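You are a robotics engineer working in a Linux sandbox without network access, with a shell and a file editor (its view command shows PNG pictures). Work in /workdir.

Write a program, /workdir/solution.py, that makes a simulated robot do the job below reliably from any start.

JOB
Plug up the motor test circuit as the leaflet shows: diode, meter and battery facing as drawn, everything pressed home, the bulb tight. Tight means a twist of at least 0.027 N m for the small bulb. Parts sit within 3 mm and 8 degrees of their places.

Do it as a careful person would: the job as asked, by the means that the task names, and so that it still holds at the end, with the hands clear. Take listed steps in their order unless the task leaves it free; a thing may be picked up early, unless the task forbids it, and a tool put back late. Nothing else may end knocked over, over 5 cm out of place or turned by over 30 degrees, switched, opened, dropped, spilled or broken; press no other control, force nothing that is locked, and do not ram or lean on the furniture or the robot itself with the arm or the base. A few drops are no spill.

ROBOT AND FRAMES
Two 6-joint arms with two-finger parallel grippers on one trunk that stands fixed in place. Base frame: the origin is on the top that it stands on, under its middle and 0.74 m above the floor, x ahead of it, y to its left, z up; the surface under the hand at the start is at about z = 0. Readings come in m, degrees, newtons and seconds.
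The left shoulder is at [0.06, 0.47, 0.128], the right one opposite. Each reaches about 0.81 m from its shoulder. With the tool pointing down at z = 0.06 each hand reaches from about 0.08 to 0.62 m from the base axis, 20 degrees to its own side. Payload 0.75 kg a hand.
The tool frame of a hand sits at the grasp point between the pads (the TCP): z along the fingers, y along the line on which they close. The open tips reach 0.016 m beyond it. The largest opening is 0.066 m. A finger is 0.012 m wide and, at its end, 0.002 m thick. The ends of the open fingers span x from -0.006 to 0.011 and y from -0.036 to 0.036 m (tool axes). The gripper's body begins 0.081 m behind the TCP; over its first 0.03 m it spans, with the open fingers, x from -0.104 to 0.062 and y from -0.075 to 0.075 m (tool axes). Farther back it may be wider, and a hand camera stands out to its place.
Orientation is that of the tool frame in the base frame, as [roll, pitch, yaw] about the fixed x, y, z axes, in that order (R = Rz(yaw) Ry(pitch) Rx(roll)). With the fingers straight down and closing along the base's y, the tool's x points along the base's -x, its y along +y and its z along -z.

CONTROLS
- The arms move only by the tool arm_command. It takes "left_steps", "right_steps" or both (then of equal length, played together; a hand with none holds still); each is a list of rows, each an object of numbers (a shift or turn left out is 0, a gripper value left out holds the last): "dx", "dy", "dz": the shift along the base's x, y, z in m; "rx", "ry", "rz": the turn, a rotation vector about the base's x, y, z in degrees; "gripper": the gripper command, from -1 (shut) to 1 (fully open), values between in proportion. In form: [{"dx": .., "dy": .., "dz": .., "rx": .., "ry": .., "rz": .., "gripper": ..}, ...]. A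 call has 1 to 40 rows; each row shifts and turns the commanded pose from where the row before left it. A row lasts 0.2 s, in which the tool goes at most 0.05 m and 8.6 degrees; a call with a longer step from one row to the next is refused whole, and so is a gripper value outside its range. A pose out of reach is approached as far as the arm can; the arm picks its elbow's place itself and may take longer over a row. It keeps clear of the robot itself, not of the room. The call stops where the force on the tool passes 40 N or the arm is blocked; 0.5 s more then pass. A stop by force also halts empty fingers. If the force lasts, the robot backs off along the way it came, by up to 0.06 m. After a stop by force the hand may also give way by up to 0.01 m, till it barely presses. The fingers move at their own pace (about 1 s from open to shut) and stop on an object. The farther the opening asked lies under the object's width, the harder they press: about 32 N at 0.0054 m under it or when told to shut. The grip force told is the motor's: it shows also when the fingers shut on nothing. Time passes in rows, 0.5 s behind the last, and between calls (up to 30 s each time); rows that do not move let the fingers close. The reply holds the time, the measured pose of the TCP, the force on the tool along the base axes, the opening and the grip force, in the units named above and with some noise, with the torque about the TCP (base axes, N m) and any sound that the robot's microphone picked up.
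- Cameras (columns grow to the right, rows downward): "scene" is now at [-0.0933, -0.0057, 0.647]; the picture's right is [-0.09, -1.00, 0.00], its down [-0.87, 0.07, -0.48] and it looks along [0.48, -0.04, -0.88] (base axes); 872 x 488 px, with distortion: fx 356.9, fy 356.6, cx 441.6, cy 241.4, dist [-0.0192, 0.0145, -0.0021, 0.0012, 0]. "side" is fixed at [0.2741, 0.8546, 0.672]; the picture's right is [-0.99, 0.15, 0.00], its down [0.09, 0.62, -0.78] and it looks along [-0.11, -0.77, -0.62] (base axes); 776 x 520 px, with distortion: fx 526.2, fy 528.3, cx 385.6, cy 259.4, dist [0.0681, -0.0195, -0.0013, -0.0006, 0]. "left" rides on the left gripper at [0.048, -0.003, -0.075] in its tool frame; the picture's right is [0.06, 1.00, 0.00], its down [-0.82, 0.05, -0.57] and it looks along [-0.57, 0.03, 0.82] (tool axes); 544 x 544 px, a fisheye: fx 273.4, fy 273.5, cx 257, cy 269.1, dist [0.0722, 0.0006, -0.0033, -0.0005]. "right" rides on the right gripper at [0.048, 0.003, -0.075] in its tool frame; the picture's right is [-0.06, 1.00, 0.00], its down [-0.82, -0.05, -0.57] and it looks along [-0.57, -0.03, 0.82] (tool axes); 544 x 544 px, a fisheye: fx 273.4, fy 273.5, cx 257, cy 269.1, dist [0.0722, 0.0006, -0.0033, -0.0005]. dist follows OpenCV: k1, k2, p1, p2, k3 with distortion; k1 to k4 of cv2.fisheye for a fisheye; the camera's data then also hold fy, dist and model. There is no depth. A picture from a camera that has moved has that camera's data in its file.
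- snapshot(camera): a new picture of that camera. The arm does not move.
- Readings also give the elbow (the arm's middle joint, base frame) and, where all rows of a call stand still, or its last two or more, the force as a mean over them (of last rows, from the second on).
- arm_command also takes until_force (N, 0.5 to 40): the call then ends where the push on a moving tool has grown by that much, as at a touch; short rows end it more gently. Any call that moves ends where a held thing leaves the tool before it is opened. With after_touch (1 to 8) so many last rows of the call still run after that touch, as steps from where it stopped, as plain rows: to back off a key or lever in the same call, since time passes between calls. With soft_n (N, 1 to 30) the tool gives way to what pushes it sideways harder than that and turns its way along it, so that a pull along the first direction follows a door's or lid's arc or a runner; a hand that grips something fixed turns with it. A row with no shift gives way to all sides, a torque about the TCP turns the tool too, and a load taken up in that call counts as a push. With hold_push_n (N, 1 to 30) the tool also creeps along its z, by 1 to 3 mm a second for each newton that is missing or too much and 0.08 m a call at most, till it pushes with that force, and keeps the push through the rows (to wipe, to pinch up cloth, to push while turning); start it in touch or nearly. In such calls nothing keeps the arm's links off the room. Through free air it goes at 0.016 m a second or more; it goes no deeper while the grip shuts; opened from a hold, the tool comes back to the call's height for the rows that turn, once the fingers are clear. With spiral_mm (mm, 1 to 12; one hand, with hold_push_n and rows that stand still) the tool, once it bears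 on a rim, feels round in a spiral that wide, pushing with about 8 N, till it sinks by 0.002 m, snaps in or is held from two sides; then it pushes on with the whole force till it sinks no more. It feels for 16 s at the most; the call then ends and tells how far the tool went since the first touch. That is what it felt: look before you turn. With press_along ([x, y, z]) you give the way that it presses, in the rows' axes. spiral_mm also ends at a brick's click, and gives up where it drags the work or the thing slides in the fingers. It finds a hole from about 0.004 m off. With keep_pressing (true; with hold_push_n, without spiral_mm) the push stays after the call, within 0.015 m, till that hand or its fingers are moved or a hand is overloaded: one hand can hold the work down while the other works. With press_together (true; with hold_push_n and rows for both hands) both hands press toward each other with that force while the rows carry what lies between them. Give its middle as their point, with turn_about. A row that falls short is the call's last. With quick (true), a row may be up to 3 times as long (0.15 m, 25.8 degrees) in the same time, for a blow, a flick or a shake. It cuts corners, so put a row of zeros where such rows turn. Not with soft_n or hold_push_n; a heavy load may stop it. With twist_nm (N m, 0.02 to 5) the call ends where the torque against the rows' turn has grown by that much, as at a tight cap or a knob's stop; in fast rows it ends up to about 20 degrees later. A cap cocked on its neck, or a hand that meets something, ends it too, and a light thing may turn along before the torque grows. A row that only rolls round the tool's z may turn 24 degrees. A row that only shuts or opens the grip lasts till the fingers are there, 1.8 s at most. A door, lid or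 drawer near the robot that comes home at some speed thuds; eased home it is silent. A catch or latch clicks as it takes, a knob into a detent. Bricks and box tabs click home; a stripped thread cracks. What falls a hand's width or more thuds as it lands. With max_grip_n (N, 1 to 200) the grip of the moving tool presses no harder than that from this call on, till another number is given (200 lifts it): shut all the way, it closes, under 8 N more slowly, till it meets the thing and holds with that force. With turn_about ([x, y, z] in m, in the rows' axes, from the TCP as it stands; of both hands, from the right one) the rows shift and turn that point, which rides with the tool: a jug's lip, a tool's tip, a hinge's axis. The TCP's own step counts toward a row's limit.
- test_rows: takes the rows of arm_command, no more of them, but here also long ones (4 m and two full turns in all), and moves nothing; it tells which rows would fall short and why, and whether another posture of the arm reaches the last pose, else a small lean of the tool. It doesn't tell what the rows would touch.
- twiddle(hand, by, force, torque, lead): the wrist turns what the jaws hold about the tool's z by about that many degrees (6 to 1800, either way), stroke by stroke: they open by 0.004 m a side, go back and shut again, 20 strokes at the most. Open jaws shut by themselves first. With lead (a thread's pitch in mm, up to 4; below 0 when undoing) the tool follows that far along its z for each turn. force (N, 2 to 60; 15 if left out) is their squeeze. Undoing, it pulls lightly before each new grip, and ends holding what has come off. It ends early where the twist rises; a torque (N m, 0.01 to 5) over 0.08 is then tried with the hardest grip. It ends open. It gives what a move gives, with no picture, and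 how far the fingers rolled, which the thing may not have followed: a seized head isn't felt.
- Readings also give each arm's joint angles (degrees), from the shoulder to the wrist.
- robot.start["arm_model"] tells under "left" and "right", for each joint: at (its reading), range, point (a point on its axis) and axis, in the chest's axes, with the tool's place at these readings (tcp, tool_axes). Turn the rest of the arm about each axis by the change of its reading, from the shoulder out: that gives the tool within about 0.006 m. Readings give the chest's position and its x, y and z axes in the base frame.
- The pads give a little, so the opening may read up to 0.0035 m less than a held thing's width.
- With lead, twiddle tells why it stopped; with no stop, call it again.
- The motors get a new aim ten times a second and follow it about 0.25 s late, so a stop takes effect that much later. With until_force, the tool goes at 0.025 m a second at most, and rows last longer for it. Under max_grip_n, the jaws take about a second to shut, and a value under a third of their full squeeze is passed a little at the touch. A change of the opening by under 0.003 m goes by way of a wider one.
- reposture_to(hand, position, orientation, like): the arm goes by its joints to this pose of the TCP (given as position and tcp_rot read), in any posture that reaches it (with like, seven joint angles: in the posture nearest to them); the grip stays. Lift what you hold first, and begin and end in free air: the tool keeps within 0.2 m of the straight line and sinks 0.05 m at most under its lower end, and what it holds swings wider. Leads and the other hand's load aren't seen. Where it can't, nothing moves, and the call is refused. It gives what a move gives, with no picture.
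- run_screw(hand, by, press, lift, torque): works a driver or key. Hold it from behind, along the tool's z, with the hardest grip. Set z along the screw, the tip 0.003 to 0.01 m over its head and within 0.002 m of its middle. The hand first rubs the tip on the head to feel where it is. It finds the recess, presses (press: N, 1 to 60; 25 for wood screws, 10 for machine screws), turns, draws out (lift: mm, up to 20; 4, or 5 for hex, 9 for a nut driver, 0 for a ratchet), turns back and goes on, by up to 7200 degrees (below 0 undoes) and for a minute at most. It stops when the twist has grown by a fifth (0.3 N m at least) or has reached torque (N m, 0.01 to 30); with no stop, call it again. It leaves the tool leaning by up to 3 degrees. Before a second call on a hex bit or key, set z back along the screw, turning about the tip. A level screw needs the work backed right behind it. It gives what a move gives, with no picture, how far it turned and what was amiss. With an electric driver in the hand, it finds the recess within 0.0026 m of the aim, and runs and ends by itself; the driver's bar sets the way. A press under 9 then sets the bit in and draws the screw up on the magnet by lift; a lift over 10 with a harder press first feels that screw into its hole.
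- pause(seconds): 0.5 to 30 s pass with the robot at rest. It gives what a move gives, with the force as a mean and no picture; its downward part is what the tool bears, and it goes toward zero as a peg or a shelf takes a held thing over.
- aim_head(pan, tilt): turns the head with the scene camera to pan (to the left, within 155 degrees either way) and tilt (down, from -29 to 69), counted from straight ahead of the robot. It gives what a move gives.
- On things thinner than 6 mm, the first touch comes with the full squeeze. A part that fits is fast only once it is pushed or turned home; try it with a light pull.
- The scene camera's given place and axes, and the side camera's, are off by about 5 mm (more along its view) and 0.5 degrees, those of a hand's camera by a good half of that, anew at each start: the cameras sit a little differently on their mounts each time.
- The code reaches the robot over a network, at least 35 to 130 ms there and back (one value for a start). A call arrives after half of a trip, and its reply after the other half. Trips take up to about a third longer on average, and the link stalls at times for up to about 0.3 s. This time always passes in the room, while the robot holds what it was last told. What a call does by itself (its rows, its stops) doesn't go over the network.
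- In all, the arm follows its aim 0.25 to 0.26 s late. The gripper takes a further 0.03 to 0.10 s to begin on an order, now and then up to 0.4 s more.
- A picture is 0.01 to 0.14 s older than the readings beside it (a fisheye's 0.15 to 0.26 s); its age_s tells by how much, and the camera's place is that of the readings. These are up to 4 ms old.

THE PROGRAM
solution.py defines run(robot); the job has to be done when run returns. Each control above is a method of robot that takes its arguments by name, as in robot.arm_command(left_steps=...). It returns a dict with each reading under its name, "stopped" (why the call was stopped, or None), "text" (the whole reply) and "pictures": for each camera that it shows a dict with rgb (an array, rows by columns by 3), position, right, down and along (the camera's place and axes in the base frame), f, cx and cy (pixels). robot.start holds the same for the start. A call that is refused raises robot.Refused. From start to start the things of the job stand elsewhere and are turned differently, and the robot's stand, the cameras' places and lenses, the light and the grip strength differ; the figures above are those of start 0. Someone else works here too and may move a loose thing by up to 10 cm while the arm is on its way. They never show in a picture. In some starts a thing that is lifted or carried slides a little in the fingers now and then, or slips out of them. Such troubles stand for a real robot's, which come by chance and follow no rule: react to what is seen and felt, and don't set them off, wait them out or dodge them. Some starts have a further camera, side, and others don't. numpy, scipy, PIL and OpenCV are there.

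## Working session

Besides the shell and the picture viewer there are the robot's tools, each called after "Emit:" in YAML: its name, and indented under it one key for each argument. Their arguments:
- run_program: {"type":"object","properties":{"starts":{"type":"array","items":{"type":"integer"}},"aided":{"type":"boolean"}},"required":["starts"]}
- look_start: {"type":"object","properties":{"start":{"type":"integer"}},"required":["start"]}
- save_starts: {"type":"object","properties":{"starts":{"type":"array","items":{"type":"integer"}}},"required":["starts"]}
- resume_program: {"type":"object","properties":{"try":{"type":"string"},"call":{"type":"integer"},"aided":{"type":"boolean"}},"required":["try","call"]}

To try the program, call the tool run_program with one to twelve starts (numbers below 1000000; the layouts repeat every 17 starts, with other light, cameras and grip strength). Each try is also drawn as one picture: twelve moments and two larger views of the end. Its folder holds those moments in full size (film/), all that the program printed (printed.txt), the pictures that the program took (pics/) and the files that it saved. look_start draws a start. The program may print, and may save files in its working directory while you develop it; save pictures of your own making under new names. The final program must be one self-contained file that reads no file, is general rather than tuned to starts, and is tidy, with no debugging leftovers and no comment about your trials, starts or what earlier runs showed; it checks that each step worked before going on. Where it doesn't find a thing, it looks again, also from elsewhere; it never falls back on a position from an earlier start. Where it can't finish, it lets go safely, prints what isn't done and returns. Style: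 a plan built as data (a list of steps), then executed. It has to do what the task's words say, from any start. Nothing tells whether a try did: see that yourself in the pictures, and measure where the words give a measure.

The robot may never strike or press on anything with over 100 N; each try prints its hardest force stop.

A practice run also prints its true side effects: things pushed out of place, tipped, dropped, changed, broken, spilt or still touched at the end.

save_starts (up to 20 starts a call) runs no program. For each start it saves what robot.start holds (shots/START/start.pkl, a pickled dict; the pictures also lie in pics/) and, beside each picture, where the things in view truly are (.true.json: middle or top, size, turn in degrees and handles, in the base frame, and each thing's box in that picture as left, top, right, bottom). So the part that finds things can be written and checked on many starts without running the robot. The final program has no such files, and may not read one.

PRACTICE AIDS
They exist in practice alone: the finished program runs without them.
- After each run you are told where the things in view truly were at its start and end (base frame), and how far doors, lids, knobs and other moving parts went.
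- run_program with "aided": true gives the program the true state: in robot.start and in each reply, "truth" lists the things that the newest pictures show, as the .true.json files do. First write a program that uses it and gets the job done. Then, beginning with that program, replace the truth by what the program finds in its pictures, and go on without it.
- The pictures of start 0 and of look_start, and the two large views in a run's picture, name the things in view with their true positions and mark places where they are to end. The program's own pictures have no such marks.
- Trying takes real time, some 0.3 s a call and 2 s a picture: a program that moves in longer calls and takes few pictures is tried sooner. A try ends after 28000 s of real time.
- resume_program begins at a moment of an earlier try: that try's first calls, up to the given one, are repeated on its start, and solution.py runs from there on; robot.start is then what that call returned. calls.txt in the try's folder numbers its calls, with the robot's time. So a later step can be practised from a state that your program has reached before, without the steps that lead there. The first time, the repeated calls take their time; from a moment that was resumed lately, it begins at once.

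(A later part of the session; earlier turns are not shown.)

```bash
cd /workdir/dev; cat src/60_space* src/70_grasp*
```

```text
# ---------------------------------------------------------------- getting about

# No loose part reaches above this level; the hands travel over it.
CLUTTER = Body(box(3000, 3000, -100, 66))
DOWN = about(Y, np.pi)


@dataclass(eq=False)
class Part:
    """A part and its pose: on the bench or, while it is held, in the tool's frame.

    With it go the views that it was measured in, the log odds that it does not face the other way,
    its pose in the hand when it was last known to move there, and whether it has snapped home.
    """
    kind: Kind
    place: np.ndarray
    views: list = field(default_factory=list)
    sureness: float = 0.0
    anchor: np.ndarray = None
    home: bool = False

    @property
    def core(self):
        return apply(self.place, self.kind.core)

    @property
    def solid(self):
        return self.kind.body.at(self.place)


def parking(arm):
    return arm.base @ shift([0.27, -0.5 * arm.side, 0.28]) @ DOWN


class Space:
    """What stands on the bench, and ways for the arms that keep clear of it."""

    def __init__(self, rig, stand):
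        self.rig = rig
        self.furniture = joined([BACKDROP, STANDS.at(stand)])
        self.loose, self.seated, self.errand = [], [], None
        self.dice = np.random.default_rng(0)

    def obstacles(self, without=()):
        return joined([FIXTURE, self.furniture, *[p.solid for p in self.loose + self.seated if p not in without]])

    def taken(self):
        """The room that is known to be taken up by something other than the bench."""
        return joined([self.furniture, *[part.solid for part in self.loose + self.seated]])

    def ground(self):
        return joined([FIXTURE, *[part.solid for part in self.seated]])

    def lying(self, kind):
        return [part for part in self.loose if part.kind is kind]

    def skyline(self):
        return joined([CLUTTER, self.furniture, *[part.solid for part in self.seated]])

    def raised(self, arm, q):
        """These joint angles, or those that lift the hand straight up out of the clutter."""
        lift = CLUTTER.corners[:, 2].max() + 22 * MM - arm.cloud(q)[:, 2].min()
        return arm.joints_for(shift(lift * Z) @ arm.tool_at(q)) if lift > 5 * MM else q

    def way(self, arm, goal):
        """Joint angles through which the arm gets to the goal, or None."""
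        other = self.rig.other(arm)
        hazards = ((self.skyline(), 15 * MM), (other.solid(other.q), 45 * MM))
        last = arm.joints_for(goal)
        start, end = self.raised(arm, arm.q), self.raised(arm, last)

        def pinch(corners):
            """By how much a way lacks the berth due to the hazards; less is due near its ends."""
            cloud = arm.cloud(np.vstack([np.linspace(a, b, 14) for a, b in zip(corners, corners[1:])]))
            gone = np.r_[0, np.cumsum(np.linalg.norm(np.diff(cloud, axis=0), axis=-1).max(1))]
            lack = 0
            for solid, berth in hazards:
                gaps = np.array([solid.near(points.mean(0), 0.45).gaps(points).min() for points in cloud])
                ends = np.minimum(gaps[0] + 0.1 * gone, gaps[-1] + 0.1 * (gone[-1] - gone))
                lack = max(lack, np.max(np.minimum(berth, ends - 2 * MM) - gaps) * 15 * MM / berth)
            return lack

        detours = self.dice.normal(size=(60, 6)) * np.linspace(0.05, 0.6, 60)[:, None] * [1, 0.6, 0.6, 1, 0.6, 1]
        middles = [[]] + [[arm.joints_for(shift(lift * Z) @ arm.tool_at(q)) for q in (start, end)] for lift in (0.04, 0.09)]
        least, best = 7 * MM, None
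        for middle in middles + [[q] for q in np.clip((start + end) / 2 + detours, LOWEST, HIGHEST)]:
            if least > 0 and all(np.all((q >= LOWEST) & (q <= HIGHEST)) for q in middle):
                lack = pinch([start, *middle, end])
                if lack < least:
                    least, best = lack, [arm.q, start, *middle, end, last]
        return best and [b for a, b in zip(best, best[1:]) if b is not a]

    def travel(self, arm, goal):
        other, self.errand = self.rig.other(arm), (arm, goal)
        if not other.load and min(arm.side * (other.tool - tool)[1, 3] for tool in (arm.tool, goal)) < 0.3:
            self.park(other)
        corners = self.way(arm, goal)
        if not corners:
            raise Setback(f"no free way for the {arm.hand} arm")
        self.rig.follow(arm, corners)

    def park(self, arm):
        corners = self.way(arm, parking(arm)) if distance(arm.tool, parking(arm)) > 0.05 else None
        if corners:
            self.rig.follow(arm, corners)

    def viewpoints(self, arm, point):
        """Two tool poses, soon reached, from which the hand's camera sees the point from different sides."""
        leans = [np.eye(4), *about(X, [-0.3, 0.3]), *about(Y, [-0.5, -0.3, 0.25, 0.45])]
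        tools = shift(point) @ products(about(Z, np.arange(12) * 30 * DEG), DOWN, leans, shift([-0.005, 0, -0.075]))
        lowest = apply(tools, finger_cloud(WIDEST)[::8])[..., 2].min(1)
        tools = shift(np.maximum(0.086 - lowest, 0)[:, None] * Z) @ tools
        obstacles = joined([self.furniture, *[part.solid for part in self.seated]])
        q = arm.joints_for(tools)
        eyes = (tools @ arm.eye)[:, :3, 3]
        hidden = [joined([FIXTURE, obstacles]).hits(eye, point[None], 4 * MM).min() < 0.85 for eye in eyes]
        costs = arm.strain(tools) + 2.0 * np.array(hidden) + 1.5 * (1 - unit(eyes - point)[:, 2])
        costs[obstacles.gaps(apply(tools, hand_cloud(WIDEST)[::4])).min(1) < 18 * MM] = np.inf
        apart = np.arccos(np.clip(unit(eyes - point) @ unit(eyes - point).T, -1, 1))
        total = (costs + 0.15 * np.abs(q - arm.q).max(1))[:, None] + costs + 0.3 * np.abs(q[:, None] - q).max(2) \
            + 6 * np.maximum(36 * DEG - apart, 0)
        i, j = np.unravel_index(total.argmin(), total.shape)
        return total[i, j], [tools[i], tools[j]]

    def free_spot(self, arm, attitude):
        """A pose with this lean of the tool, over a level and empty spot that both arms can reach, and the spot's height."""
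        grid, obstacles = level_grid(-0.06 * X, 0.2, 0.35, 5 * MM), self.obstacles()
        free = [np.array([obstacles.gaps(row + z * MM * Z) > 0 for row in grid]) for z in (6, 16, 26)]
        on_mat = np.array([FIXTURE.gaps(row + 6 * MM * Z) < 0 for row in grid])
        room = np.max([cv2.distanceTransform(np.uint8(floor & free[1] & free[2]), cv2.DIST_L2, 5) * 5 * MM
                       for floor in (free[0], on_mat)], 0)
        grid[..., 2] = 12 * MM * on_mat
        costs = np.linalg.norm(grid - apply(arm.base, 0.19 * X), axis=-1) / 0.15 + np.maximum(55 * MM - room, 0) / (8 * MM)
        best = np.argsort(costs, axis=None)[:60]
        tools = products(shift(grid.reshape(-1, 3)[best] + 0.1 * Z), about(Z, np.arange(8) * 45 * DEG), pose(attitude[:3, :3]))
        lows = shift(-0.08 * Z) @ tools
        costs = np.repeat(costs.ravel()[best], 8) + arm.strain(tools) + arm.strain(lows) \
            + tightness(self.furniture.gaps(apply(lows, PALM.cloud[::3])).min(1), 10 * MM, 30 * MM)
        return tools[costs.argmin()], tools[costs.argmin(), 2, 3] - 0.1


# ---------------------------------------------------------------- grasps and routes

PAD = lattice(np.arange(-8, 18.1, 1.0), [0], np.arange(-10, 15.6, 1.5)) * MM
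PAD_DEPTH = -np.max((PAD + 0.2 * MM * Y) @ FINGERS[1].normals[:6].T - FINGERS[1].levels[:6], 1, initial=-1,
                    where=np.abs(FINGERS[1].normals[:6, 1]) < 0.5)
PAD, PAD_DEPTH = PAD[PAD_DEPTH > 0], PAD_DEPTH[PAD_DEPTH > 0]
PASS_COST = 2.0
PASS_GAPE = 5 * MM
LEAST_SPLAY = 55 * DEG


@dataclass(eq=False)
class Grasp:
    """The tool's pose in the part's frame, the width held, the middle of the contact and a cost."""
    tool: np.ndarray
    width: float
    contact: np.ndarray
    cost: float = 0.0


@dataclass(eq=False)
class Hold:
    """An arm's grasp on a part in a given pose, and how far each finger opens from the part there."""
    arm: Arm
    grasp: Grasp
    place: np.ndarray
    gape: float = PASS_GAPE
    cost: float = 0.0

    @property
    def tool(self):
        return self.place @ self.grasp.tool

    @property
    def worth(self):
        return self.cost + self.grasp.cost

    @property
    def opening(self):
        return min(self.grasp.width + 2 * self.gape, WIDEST)


def piece_grasps(kind, piece, closing):
    """The grasps that close on one piece of a part along one direction."""
    solid = Body(piece)
    width = np.ptp(solid.corners @ closing)
    sideways = np.sum(np.abs(solid.normals @ closing) > 0.99) and np.ptp(solid.corners[:, 0]) > 20 * MM
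    offsets = lattice([-5, 0, 5] if sideways else [0], [0], [-7.5, -5, -2.5, 0, 3]) * MM - (TIP - 6 * MM * Z)
    offsets[:, 0] *= kind.symmetry > 0
    facing = pose(axes_from(-Z if abs(closing[2]) < 0.5 else Y, closing), solid.middle)
    tools = products(facing, about(Y, np.arange(24) * 15 * DEG), about(Z, [0, np.pi]), shift(offsets))
    touching = np.maximum(*[solid.gaps(apply(tools, PAD + side * (width / 2 - 0.4 * MM) * Y)) for side in (-1, 1)]) < 0
    others = [Body(other).cloud[::3] for other in kind.body.pieces if other is not piece and np.ptp(other.rings[..., 2]) > MM]
    gaps = np.ones(len(tools))
    for opening in (width, width + 2 * PASS_GAPE) if others else ():
        gaps = np.minimum(gaps, finger_solid(opening).gaps(apply(inverse(tools), np.vstack(others))).min(1))
    grasps = []
    for tool, touches, gap in zip(tools, touching, gaps):
        if touches.any() and PAD_DEPTH[touches].max() > 3 * MM and gap > 1.4 * MM:
            middle = PAD[touches].mean(0)
            spread = np.linalg.norm(PAD[touches] - middle, axis=1).mean()
            cost = 2 * max(1 - PAD_DEPTH[touches].max() / (7 * MM), 0) + max(1 - spread / (5.5 * MM), 0) \
                + np.linalg.norm(apply(tool, middle) - kind.core) / (30 * MM) + 0.5 * max(1 - gap / (4 * MM), 0)
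            grasps.append(Grasp(tool, width, apply(tool, middle), cost + 0.5 * abs(closing[2])))
    return grasps


def propeller_grasps():
    """Grasps from above, with one finger on the tip of a blade and the other in the notch between the other two."""
    tip, notch = 34.4 * MM, 15 * MM
    grasps = []
    for bearing, depth, lean in itertools.product((0, 120, 240), (-3, 1.4), (0, -15, 15)):
        middle = about(Z, bearing * DEG) @ shift([(tip - notch) / 2, 0, depth * MM])
        tools = products(middle, about(Z, [np.pi / 2, -np.pi / 2]), DOWN, about(Y, lean * DEG), shift(-TIP))
        grasps += [Grasp(tool, tip + notch, middle[:3, 3] + (3.75 - depth) * MM * Z, (depth > 0) + abs(lean) / 30) for tool in tools]
    return grasps


def presses_of(kind):
    """The poses of the tool, given as grasps, in which both fingertips bear on the part's shoulders."""
    span, height = np.multiply(SHOULDERS[kind], MM)
    tools = products(shift(height * Z), about(Z, [np.pi / 2, -np.pi / 2]), DOWN, about(Y, np.arange(-2, 3) * 12 * DEG), shift(-TIP))
    return [Grasp(tool, span, height * Z) for tool in tools]


@cache
def grasps_of(kind):
    if kind is PROPELLER:
        return propeller_grasps()
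    closings = [X, Y, Z] if kind.symmetry else list(about(Z, np.arange(6) * 30 * DEG)[:, :3, 0])
    stout = [piece for piece in kind.body.pieces if np.ptp(piece.rings, axis=(0, 1)).min() > 8 * MM]
    return [grasp for piece in stout for closing in closings for grasp in piece_grasps(kind, piece, closing)]


def tightness(gaps, least, ample):
    """A cost that is nil for ample gaps, grows as they narrow and is infinite under the least."""
    return np.where(gaps < least, np.inf, 2.5 * np.clip((ample - gaps) / (ample - least), 0, 1) ** 2)


def bench_holds(arms, grasps, places, obstacles, most_lean=50 * DEG):
    """The holds, cheapest first, with which a part can be taken from or left at one of the places."""
    obstacles = obstacles.near(places[0][:3, 3], 0.25)
    close = obstacles.near(places[0][:3, 3], 0.1)
    gapes = np.array([0, 2.5, 4, 6.5]) * MM
    holds, known = [], {}

    def room(tool, width):
        """How tight it is for the hand in this pose, and how far its fingers can gape."""
        cost = tightness(obstacles.gaps(apply(tool, PALM.cloud[::3])).min(), 5 * MM, 20 * MM)
        if np.isinf(cost) or close.gaps(apply(tool, FINGERS[1].corners + width / 2 * Y)).min() < 0:
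            return np.inf, 0
        gaps = np.minimum.accumulate([close.gaps(apply(tool, finger_cloud(width + 2 * gape))).min() for gape in gapes])
        costs = tightness(gaps[1:], 1.2 * MM, 5 * MM) + [1.0, 0.3, 0]
        return cost + costs.min(), gapes[1 + costs.argmin()]

    for place in places:
        tools = place @ np.array([grasp.tool for grasp in grasps])
        upright = np.flatnonzero(-tools[:, 2, 2] > np.cos(most_lean))
        tools = tools[upright]
        strains = [np.max([arm.strain(t) for t in (tools, shift(0.04 * Z) @ tools, tools @ shift(-0.045 * Z))], 0) for arm in arms]
        for i in np.flatnonzero(np.isfinite(strains).any(0)):
            grasp, tool = grasps[upright[i]], tools[i]
            key = tuple(np.round(np.r_[tool[:3].ravel(), grasp.width], 4))
            cost, gape = known[key] = known.get(key) or room(tool, grasp.width)
            cost += 1.2 * (np.arccos(min(-tool[2, 2], 1)) / (45 * DEG)) ** 2
            holds += [Hold(arm, grasp, place, gape, cost + strain[i]) for arm, strain in zip(arms, strains)]
    return sorted((hold for hold in holds if np.isfinite(hold.cost)), key=lambda hold: hold.worth)


def passing_costs(grasp, others):
    """How tight it is for a hand with this grasp and a hand with each of the others on the same part."""
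    relative = inverse(grasp.tool) @ np.array([other.tool for other in others])
    widths = np.array([other.width for other in others])
    gaps = np.where(relative[:, 2, 2] < np.cos(LEAST_SPLAY), 1.0, -1.0)
    for width in set(widths):
        for extra, points in ((0, 9), (2 * PASS_GAPE, 2), (0, 2)):
            these = (widths == width) & (gaps > 2 * MM)
            for own, other, matrices in ((grasp.width, width, relative[these]), (width, grasp.width, inverse(relative[these]))):
                cloud = np.vstack([finger_cloud(other + extra)[::points], PALM.cloud[::3 * points]])
                found = hand_solid(own + extra).gaps(apply(matrices, cloud))
                found[:, -len(PALM.cloud[::3 * points]):] -= 4 * MM
                gaps[these] = np.minimum(gaps[these], found.min(1, initial=1))
    return tightness(gaps, 2 * MM, 7 * MM)


MEETINGS = products(shift(lattice([-0.06, -0.01], [0], [0.19, 0.25])), about(Z, np.arange(-2, 3) * 18 * DEG),
                    about(X, np.arange(-2, 3) * 18 * DEG), about(Y, np.arange(24) * 15 * DEG))


def meeting(giver, held, taker, taken, skyline):
    """The cost and the part's pose of the best place for passing it from one grasp to the other."""
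    left, right = (held, taken) if giver.hand == "left" else (taken, held)
    across = right.tool[:3, 2] - left.tool[:3, 2]
    frame = pose(axes_from(across, left.tool[:3, 2] + 0.01 * left.tool[:3, 0]), held.contact) @ about(X, np.pi / 2)
    places = MEETINGS @ inverse(frame)
    costs = np.zeros(len(places))
    for arm, grasp in ((giver, held), (taker, taken)):
        tools = places @ grasp.tool
        costs += np.maximum(arm.strain(tools), arm.strain(tools @ shift(-0.07 * Z)))
        costs += 0.25 * (1 + tools[:, 2, 2]) + 0.04 * np.abs(arm.joints_for(tools)[:, 3:]).sum(1)
    for i in np.argsort(costs)[:40]:
        tools = [places[i] @ grasp.tool @ shift(-back * Z) for grasp in (held, taken) for back in (0, 0.07)]
        if np.isfinite(costs[i]) and skyline.gaps(apply(np.array(tools), hand_cloud(WIDEST)[::4])).min() > 15 * MM:
            return costs[i], places[i]
    return np.inf, None


def varied(holds, count):
    """The cheapest of the holds, with those that are much like a cheaper one set back."""
    ups = np.array([hold.grasp.tool[2, :3] for hold in holds[:1500]])
    widths = np.array([hold.grasp.width for hold in holds[:1500]])
    alike_ones = np.tril((ups @ ups.T > np.cos(10 * DEG)) & (np.abs(widths[:, None] - widths) < MM), -1).sum(1)
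    return [holds[i] for i in np.argsort([hold.worth for hold in holds[:1500]] + 0.5 * np.sqrt(alike_ones))[:count]]


def single_passes(firsts, lasts):
    """Chains with one pass, each given as its cost, its start, the grasps taken over and its end."""
    lasts = list({hold.grasp: hold for hold in lasts[::-1]}.values())[::-1]
    for a in varied(firsts, 24):
        facing = [b for b in lasts if a.grasp.tool[:3, 2] @ b.grasp.tool[:3, 2] < np.cos(LEAST_SPLAY)][:150]
        if facing:
            costs = passing_costs(a.grasp, [b.grasp for b in facing]) + [b.worth for b in facing]
            yield from ((a.worth + PASS_COST + costs[i], a, [facing[i].grasp], facing[i]) for i in np.argsort(costs)[:2])


def double_passes(kind, firsts, lasts):
    """Chains in which the other hand holds the part while the first takes a new grasp."""
    middles = sorted(grasps_of(kind), key=lambda grasp: grasp.cost)[:700]
    firsts, lasts = varied(firsts, 6), varied(lasts, 6)
    tight = {hold: passing_costs(hold.grasp, middles) for hold in firsts + lasts}
    for a, b in itertools.product(firsts, lasts):
        costs = tight[a] + tight[b] + [grasp.cost for grasp in middles]
        yield a.worth + b.worth + 2 * PASS_COST + costs.min(), a, [middles[costs.argmin()], b.grasp], b


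def cheapest_route(kind, arms, starts, ends, skyline):
    """Holds that take a part from one of the starts to one of the ends, passing it twice at the most.

    The first is the start and the last the end; those between are where the other hand takes over.
    """
    finishes = {(hold.arm, hold.grasp): hold for hold in ends[::-1]}
    routes = [(a.worth + finishes[a.arm, a.grasp].cost, [a, finishes[a.arm, a.grasp]])
              for a in starts if (a.arm, a.grasp) in finishes] + [(np.inf, None)]
    for passes in (1, 2):
        chains, best = [], min(cost for cost, _ in routes)
        for arm in arms:
            firsts = [a for a in starts if a.arm is arm]
            lasts = [b for b in ends if (b.arm is arm) == (passes == 2)]
            if firsts and lasts and firsts[0].worth + lasts[0].worth + passes * (PASS_COST + 0.5) < best:
                chains += single_passes(firsts, lasts) if passes == 1 else double_passes(kind, firsts, lasts)
        for cost, start, grasps, end in sorted((c for c in chains if c[0] < best), key=lambda chain: chain[0])[:14]:
            route = [start]
            for grasp in grasps:
                giver = route[-1].arm
                taker = arms[giver is arms[0]]
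                more, place = meeting(giver, route[-1].grasp, taker, grasp, skyline)
                route.append(Hold(taker, grasp, place))
                cost += more
            if np.isfinite(cost):
                routes.append((cost, route + [end]))
    return min(routes, key=lambda route: route[0])
```

```bash
cd /workdir/dev; cat src/75_scout* src/90_plan*
```

```text
# ---------------------------------------------------------------- looking about

# For the left hand: the tool's place in mm, and its turns about x, y and z in degrees.
BOARD_VIEWS = [(20, 80, 160, 0, 0, 0), (-20, 70, 130, 0, 0, -80), (0, 50, 130, 0, 0, -150),
               (-30, 40, 150, -50, 0, -90), (-20, 110, 140, 10, -25, -30), (30, 110, 140, 0, 25, 0)]
TABLE_VIEWS = [(80, 250, 170, 0, 0, 0), (80, 400, 170, 0, 0, 0), (-80, 360, 170, 0, 0, 0),
               (-100, 180, 170, 0, 0, 0), (-150, 110, 170, 0, 15, -60)]
HEAD_AIMS = [(0, 62), (20, 55), (-20, 55), (0, 45)]


def believable(fit, doubt=0):
    return fit.score > 30 and fit.merit > 225 + doubt


def squared_up(kind, place):
    """The same pose, but for a round part with its x axis level, and for the propeller with its blades' top side up."""
    if kind is PROPELLER and place[2, 2] < 0:
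        return place @ shift(7.5 * MM * Z) @ about(X, np.pi)
    return place if kind.symmetry else place @ about(Z, np.arctan2(-place[2, 0], place[2, 1]))


class Scout:
    """Calibrates the arms on the board, finds the loose parts and measures how they lie."""

    def __init__(self, rig):
        self.rig, self.survey = rig, None
        self.duds = []
        for arm in rig.arms:
            rig.follow(arm, [arm.joints_for(parking(arm))])
        benches = (find_board(self.head_view(*aim)) for aim in HEAD_AIMS)
        bench = next((bench for bench in benches if bench is not None), None)
        if bench is None:
            raise Setback("the board is not to be seen")
        self.stand = inverse(bench)
        self.space = Space(rig, self.stand)
        calibrations = [Calibration(arm, self.stand) for arm in rig.arms]
        self.survey = Survey([view for c in calibrations for view in self.calibrate(c)] + [self.overview()])

    def head_view(self, pan, tilt):
        """A view from the head, with the camera's pose in the robot's base frame."""
        self.rig.call("aim_head", pan=pan, tilt=tilt)
        picture = self.rig.robot.snapshot(camera="scene")["pictures"]["scene"]
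        return View(picture, given_camera(picture), [200] * 3, slack=8 * MM)

    def overview(self):
        view = self.head_view(*HEAD_AIMS[0])
        view.camera, view.blockers = self.stand @ view.camera, [arm.solid(arm.q) for arm in self.rig.arms]
        view.white = np.float32(np.median(board_white(view), 0))
        return view

    def tour(self, arm, stops, offset=0 * Z):
        """Gives a view from each of the stops that the arm can get to."""
        for x, y, z, roll, pitch, yaw in stops:
            tool = shift(np.array([x, -arm.side * y, z]) * MM + offset) @ about(X, -arm.side * roll * DEG) \
                @ about(Y, pitch * DEG) @ about(Z, -arm.side * yaw * DEG) @ DOWN
            if np.isfinite(arm.strain(tool)) and self.space.way(arm, tool):
                self.space.travel(arm, tool)
                yield self.rig.look(arm, slack=2 * MM)

    def calibrate(self, calibration):
        """Calibrates an arm on the board's sockets; gives the views that it took of the board and the table."""
        arm, views = calibration.arm, []
        for view in self.tour(arm, BOARD_VIEWS):
            view, points, pixels = registered(roughly_registered(view), (8 * MM, 4 * MM, 1.5 * MM), 30 * WOBBLE)
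            if len(points) >= 6:
                calibration.add(arm.q, view, points, pixels)
                views.append(view)
        if len(views) < 3:
            raise Setback(f"the {arm.hand} camera does not make out the board")
        arm.white = np.median(np.vstack([board_white(view) for view in views]), 0)
        for view in views:
            view.white = np.float32(arm.white)
        calibration.add(None, placed(views[0], arm.eye), *spot_fingertips(arm, views))
        for view in self.tour(arm, TABLE_VIEWS):
            view, points, pixels = registered(view, (5 * MM, 1.5 * MM), 6 * WOBBLE)
            if len(points) >= 4:
                calibration.add(arm.q, view, points, pixels)
            views.append(view)
        self.space.park(arm)
        return views

    def look_round(self, offset):
        """Surveys the whole table anew, from stops that are shifted by the offset."""
        views = []
        for arm in self.rig.arms:
            self.rig.spread(arm, WIDEST)
            views += self.tour(arm, BOARD_VIEWS[:1] + TABLE_VIEWS, offset)
            self.space.park(arm)
        self.survey = Survey(views + [self.overview()])

    def close_views(self, point):
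        """Two close views of a point, by the arm that is best placed for it."""
        (cost, tools), arm = min(((self.space.viewpoints(arm, point), arm) for arm in self.rig.arms), key=lambda o: o[0][0])
        if not np.isfinite(cost):
            raise Setback("no camera can be brought near")
        self.rig.spread(arm, WIDEST)
        views = []
        for tool in tools:
            self.space.travel(arm, tool)
            views.append(self.rig.look(arm))
        return views

    def inspect(self, kind, point, views):
        """Notes the part of this kind, or of its colour, that the views show near the point."""
        fits = [(Search(k, views, point, self.space.ground()).best(), k) for k in KINDS if k.colour == kind.colour]
        fit, kind = max(fits, key=lambda found: found[0].score)
        part = Part(kind, squared_up(kind, fit.place), views)
        if believable(fit, self.doubt(part.core)) and self.space.taken().gaps(part.core) > 0:
            self.space.loose.append(part)
        else:
            self.duds.append(point)

    def doubt(self, point):
        """How much speaks against a spot for having let one down before."""
        return 25 * min(sum(np.linalg.norm(point - dud) < 15 * MM for dud in self.duds), 3)

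    def follow_leads(self, kind, count, survey, most):
        """Inspects the likeliest spots of a survey until so many loose parts of the kind are known."""
        leads = survey.leads(kind, self.space.taken()) if len(self.space.lying(kind)) < count else []
        leads.sort(key=lambda lead: self.doubt(lead[0]) - lead[1])
        for point, _ in leads[:count + most]:
            if len(self.space.lying(kind)) < count and self.space.taken().gaps(point) > 4 * MM:
                try:
                    self.inspect(kind, point, self.close_views(point))
                except Setback:
                    self.duds.append(point)

    def find(self, kind, count, last_seen):
        """Sees to it that so many loose parts of the kind are known: looks where one was last seen, then all round."""
        if len(self.space.lying(kind)) < count and last_seen is not None:
            point = last_seen * [1, 1, 0] + (max(floors_near(self.space.ground(), last_seen)) + 12 * MM) * Z
            with suppress(Setback):
                views = self.close_views(point)
                self.inspect(kind, point, views)
                self.follow_leads(kind, count, Survey(views), 0)
        for offset in (0 * Z, [-0.04, 0.03, -0.02], [0.02, -0.05, 0.02]):
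            if len(self.space.lying(kind)) < count:
                self.look_round(np.array(offset))
                self.follow_leads(kind, count, self.survey, 3)


# ---------------------------------------------------------------- the plan

ATTEMPTS = 9


@dataclass(eq=False)
class Step:
    """An action on a part over a socket; rows run from far to near and columns from left to right.

    The part ends at the level above the board, facing as given, a stroke below its first touch.
    The push is in newtons and the twist in newton metres.
    """
    action: object
    kind: Kind
    row: int
    column: int
    facing: float = -90 * DEG
    level: float = 0.0
    stroke: float = 13.8 * MM
    push: float = 22
    twist: float = 0.0

    @property
    def seats(self):
        """All the poses in which the part is in its place."""
        count = 12 if self.level else self.kind.symmetry
        return shift(SOCKETS[self.row, self.column] + self.level * Z) @ about(Z, self.facing + np.arange(count) * 2 * np.pi / count)

    def holds(self, arms, grasps, space):
        return bench_holds(arms, grasps, self.seats, space.obstacles())


SET_IN, SCREW_TIGHT, PRESS_HOME = Worker.set_in, Worker.screw_tight, Worker.press_home
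PLAN = [
    Step(SET_IN, LINK, 0, 3),
    Step(SET_IN, LINK, 1, 0),
    Step(SET_IN, LINK, 1, 3),
    Step(SET_IN, LINK, 2, 2),
    Step(SET_IN, DIODE, 0, 2, facing=90 * DEG),
    Step(SET_IN, RESISTOR, 1, 2),
    Step(SET_IN, METER, 0, 0),
    Step(SET_IN, HOLDER, 1, 1),
    Step(SET_IN, BULB, 1, 1, level=30 * MM, stroke=5.5 * MM, push=5),
    Step(SCREW_TIGHT, BULB, 1, 1, level=26 * MM, twist=0.06),
    Step(PRESS_HOME, HOLDER, 1, 1),
    Step(SET_IN, CONTROL, 2, 3),
    Step(SET_IN, FUSE, 2, 1),
    Step(SET_IN, KNOB, 2, 3, level=21 * MM, stroke=11 * MM),
    Step(SET_IN, MOTOR, 0, 1),
    Step(SET_IN, PROPELLER, 0, 1, level=58 * MM, stroke=8 * MM, push=15),
    Step(SET_IN, BATTERY, 2, 0),
]


def run(robot):
    rig, worker, to_do = Rig(robot), None, list(PLAN)
    try:
        scout = Scout(rig)
        worker = Worker(rig, scout)
        for kind in KINDS:
            scout.follow_leads(kind, sum(step.kind is kind and step.action is SET_IN for step in PLAN), scout.survey, 2)
        while to_do:
            worker.carry_out(to_do[0])
            to_do.pop(0)
    except Setback as setback:
        print(f"Giving up: {setback}. Not done: {', '.join(step.kind.name for step in to_do)}.")
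    try:
        for arm in rig.arms if worker else ():
            worker.lay_down(arm)
            worker.space.park(arm)
    except Setback as setback:
        print(f"The hands could not be taken clear: {setback}.")
```

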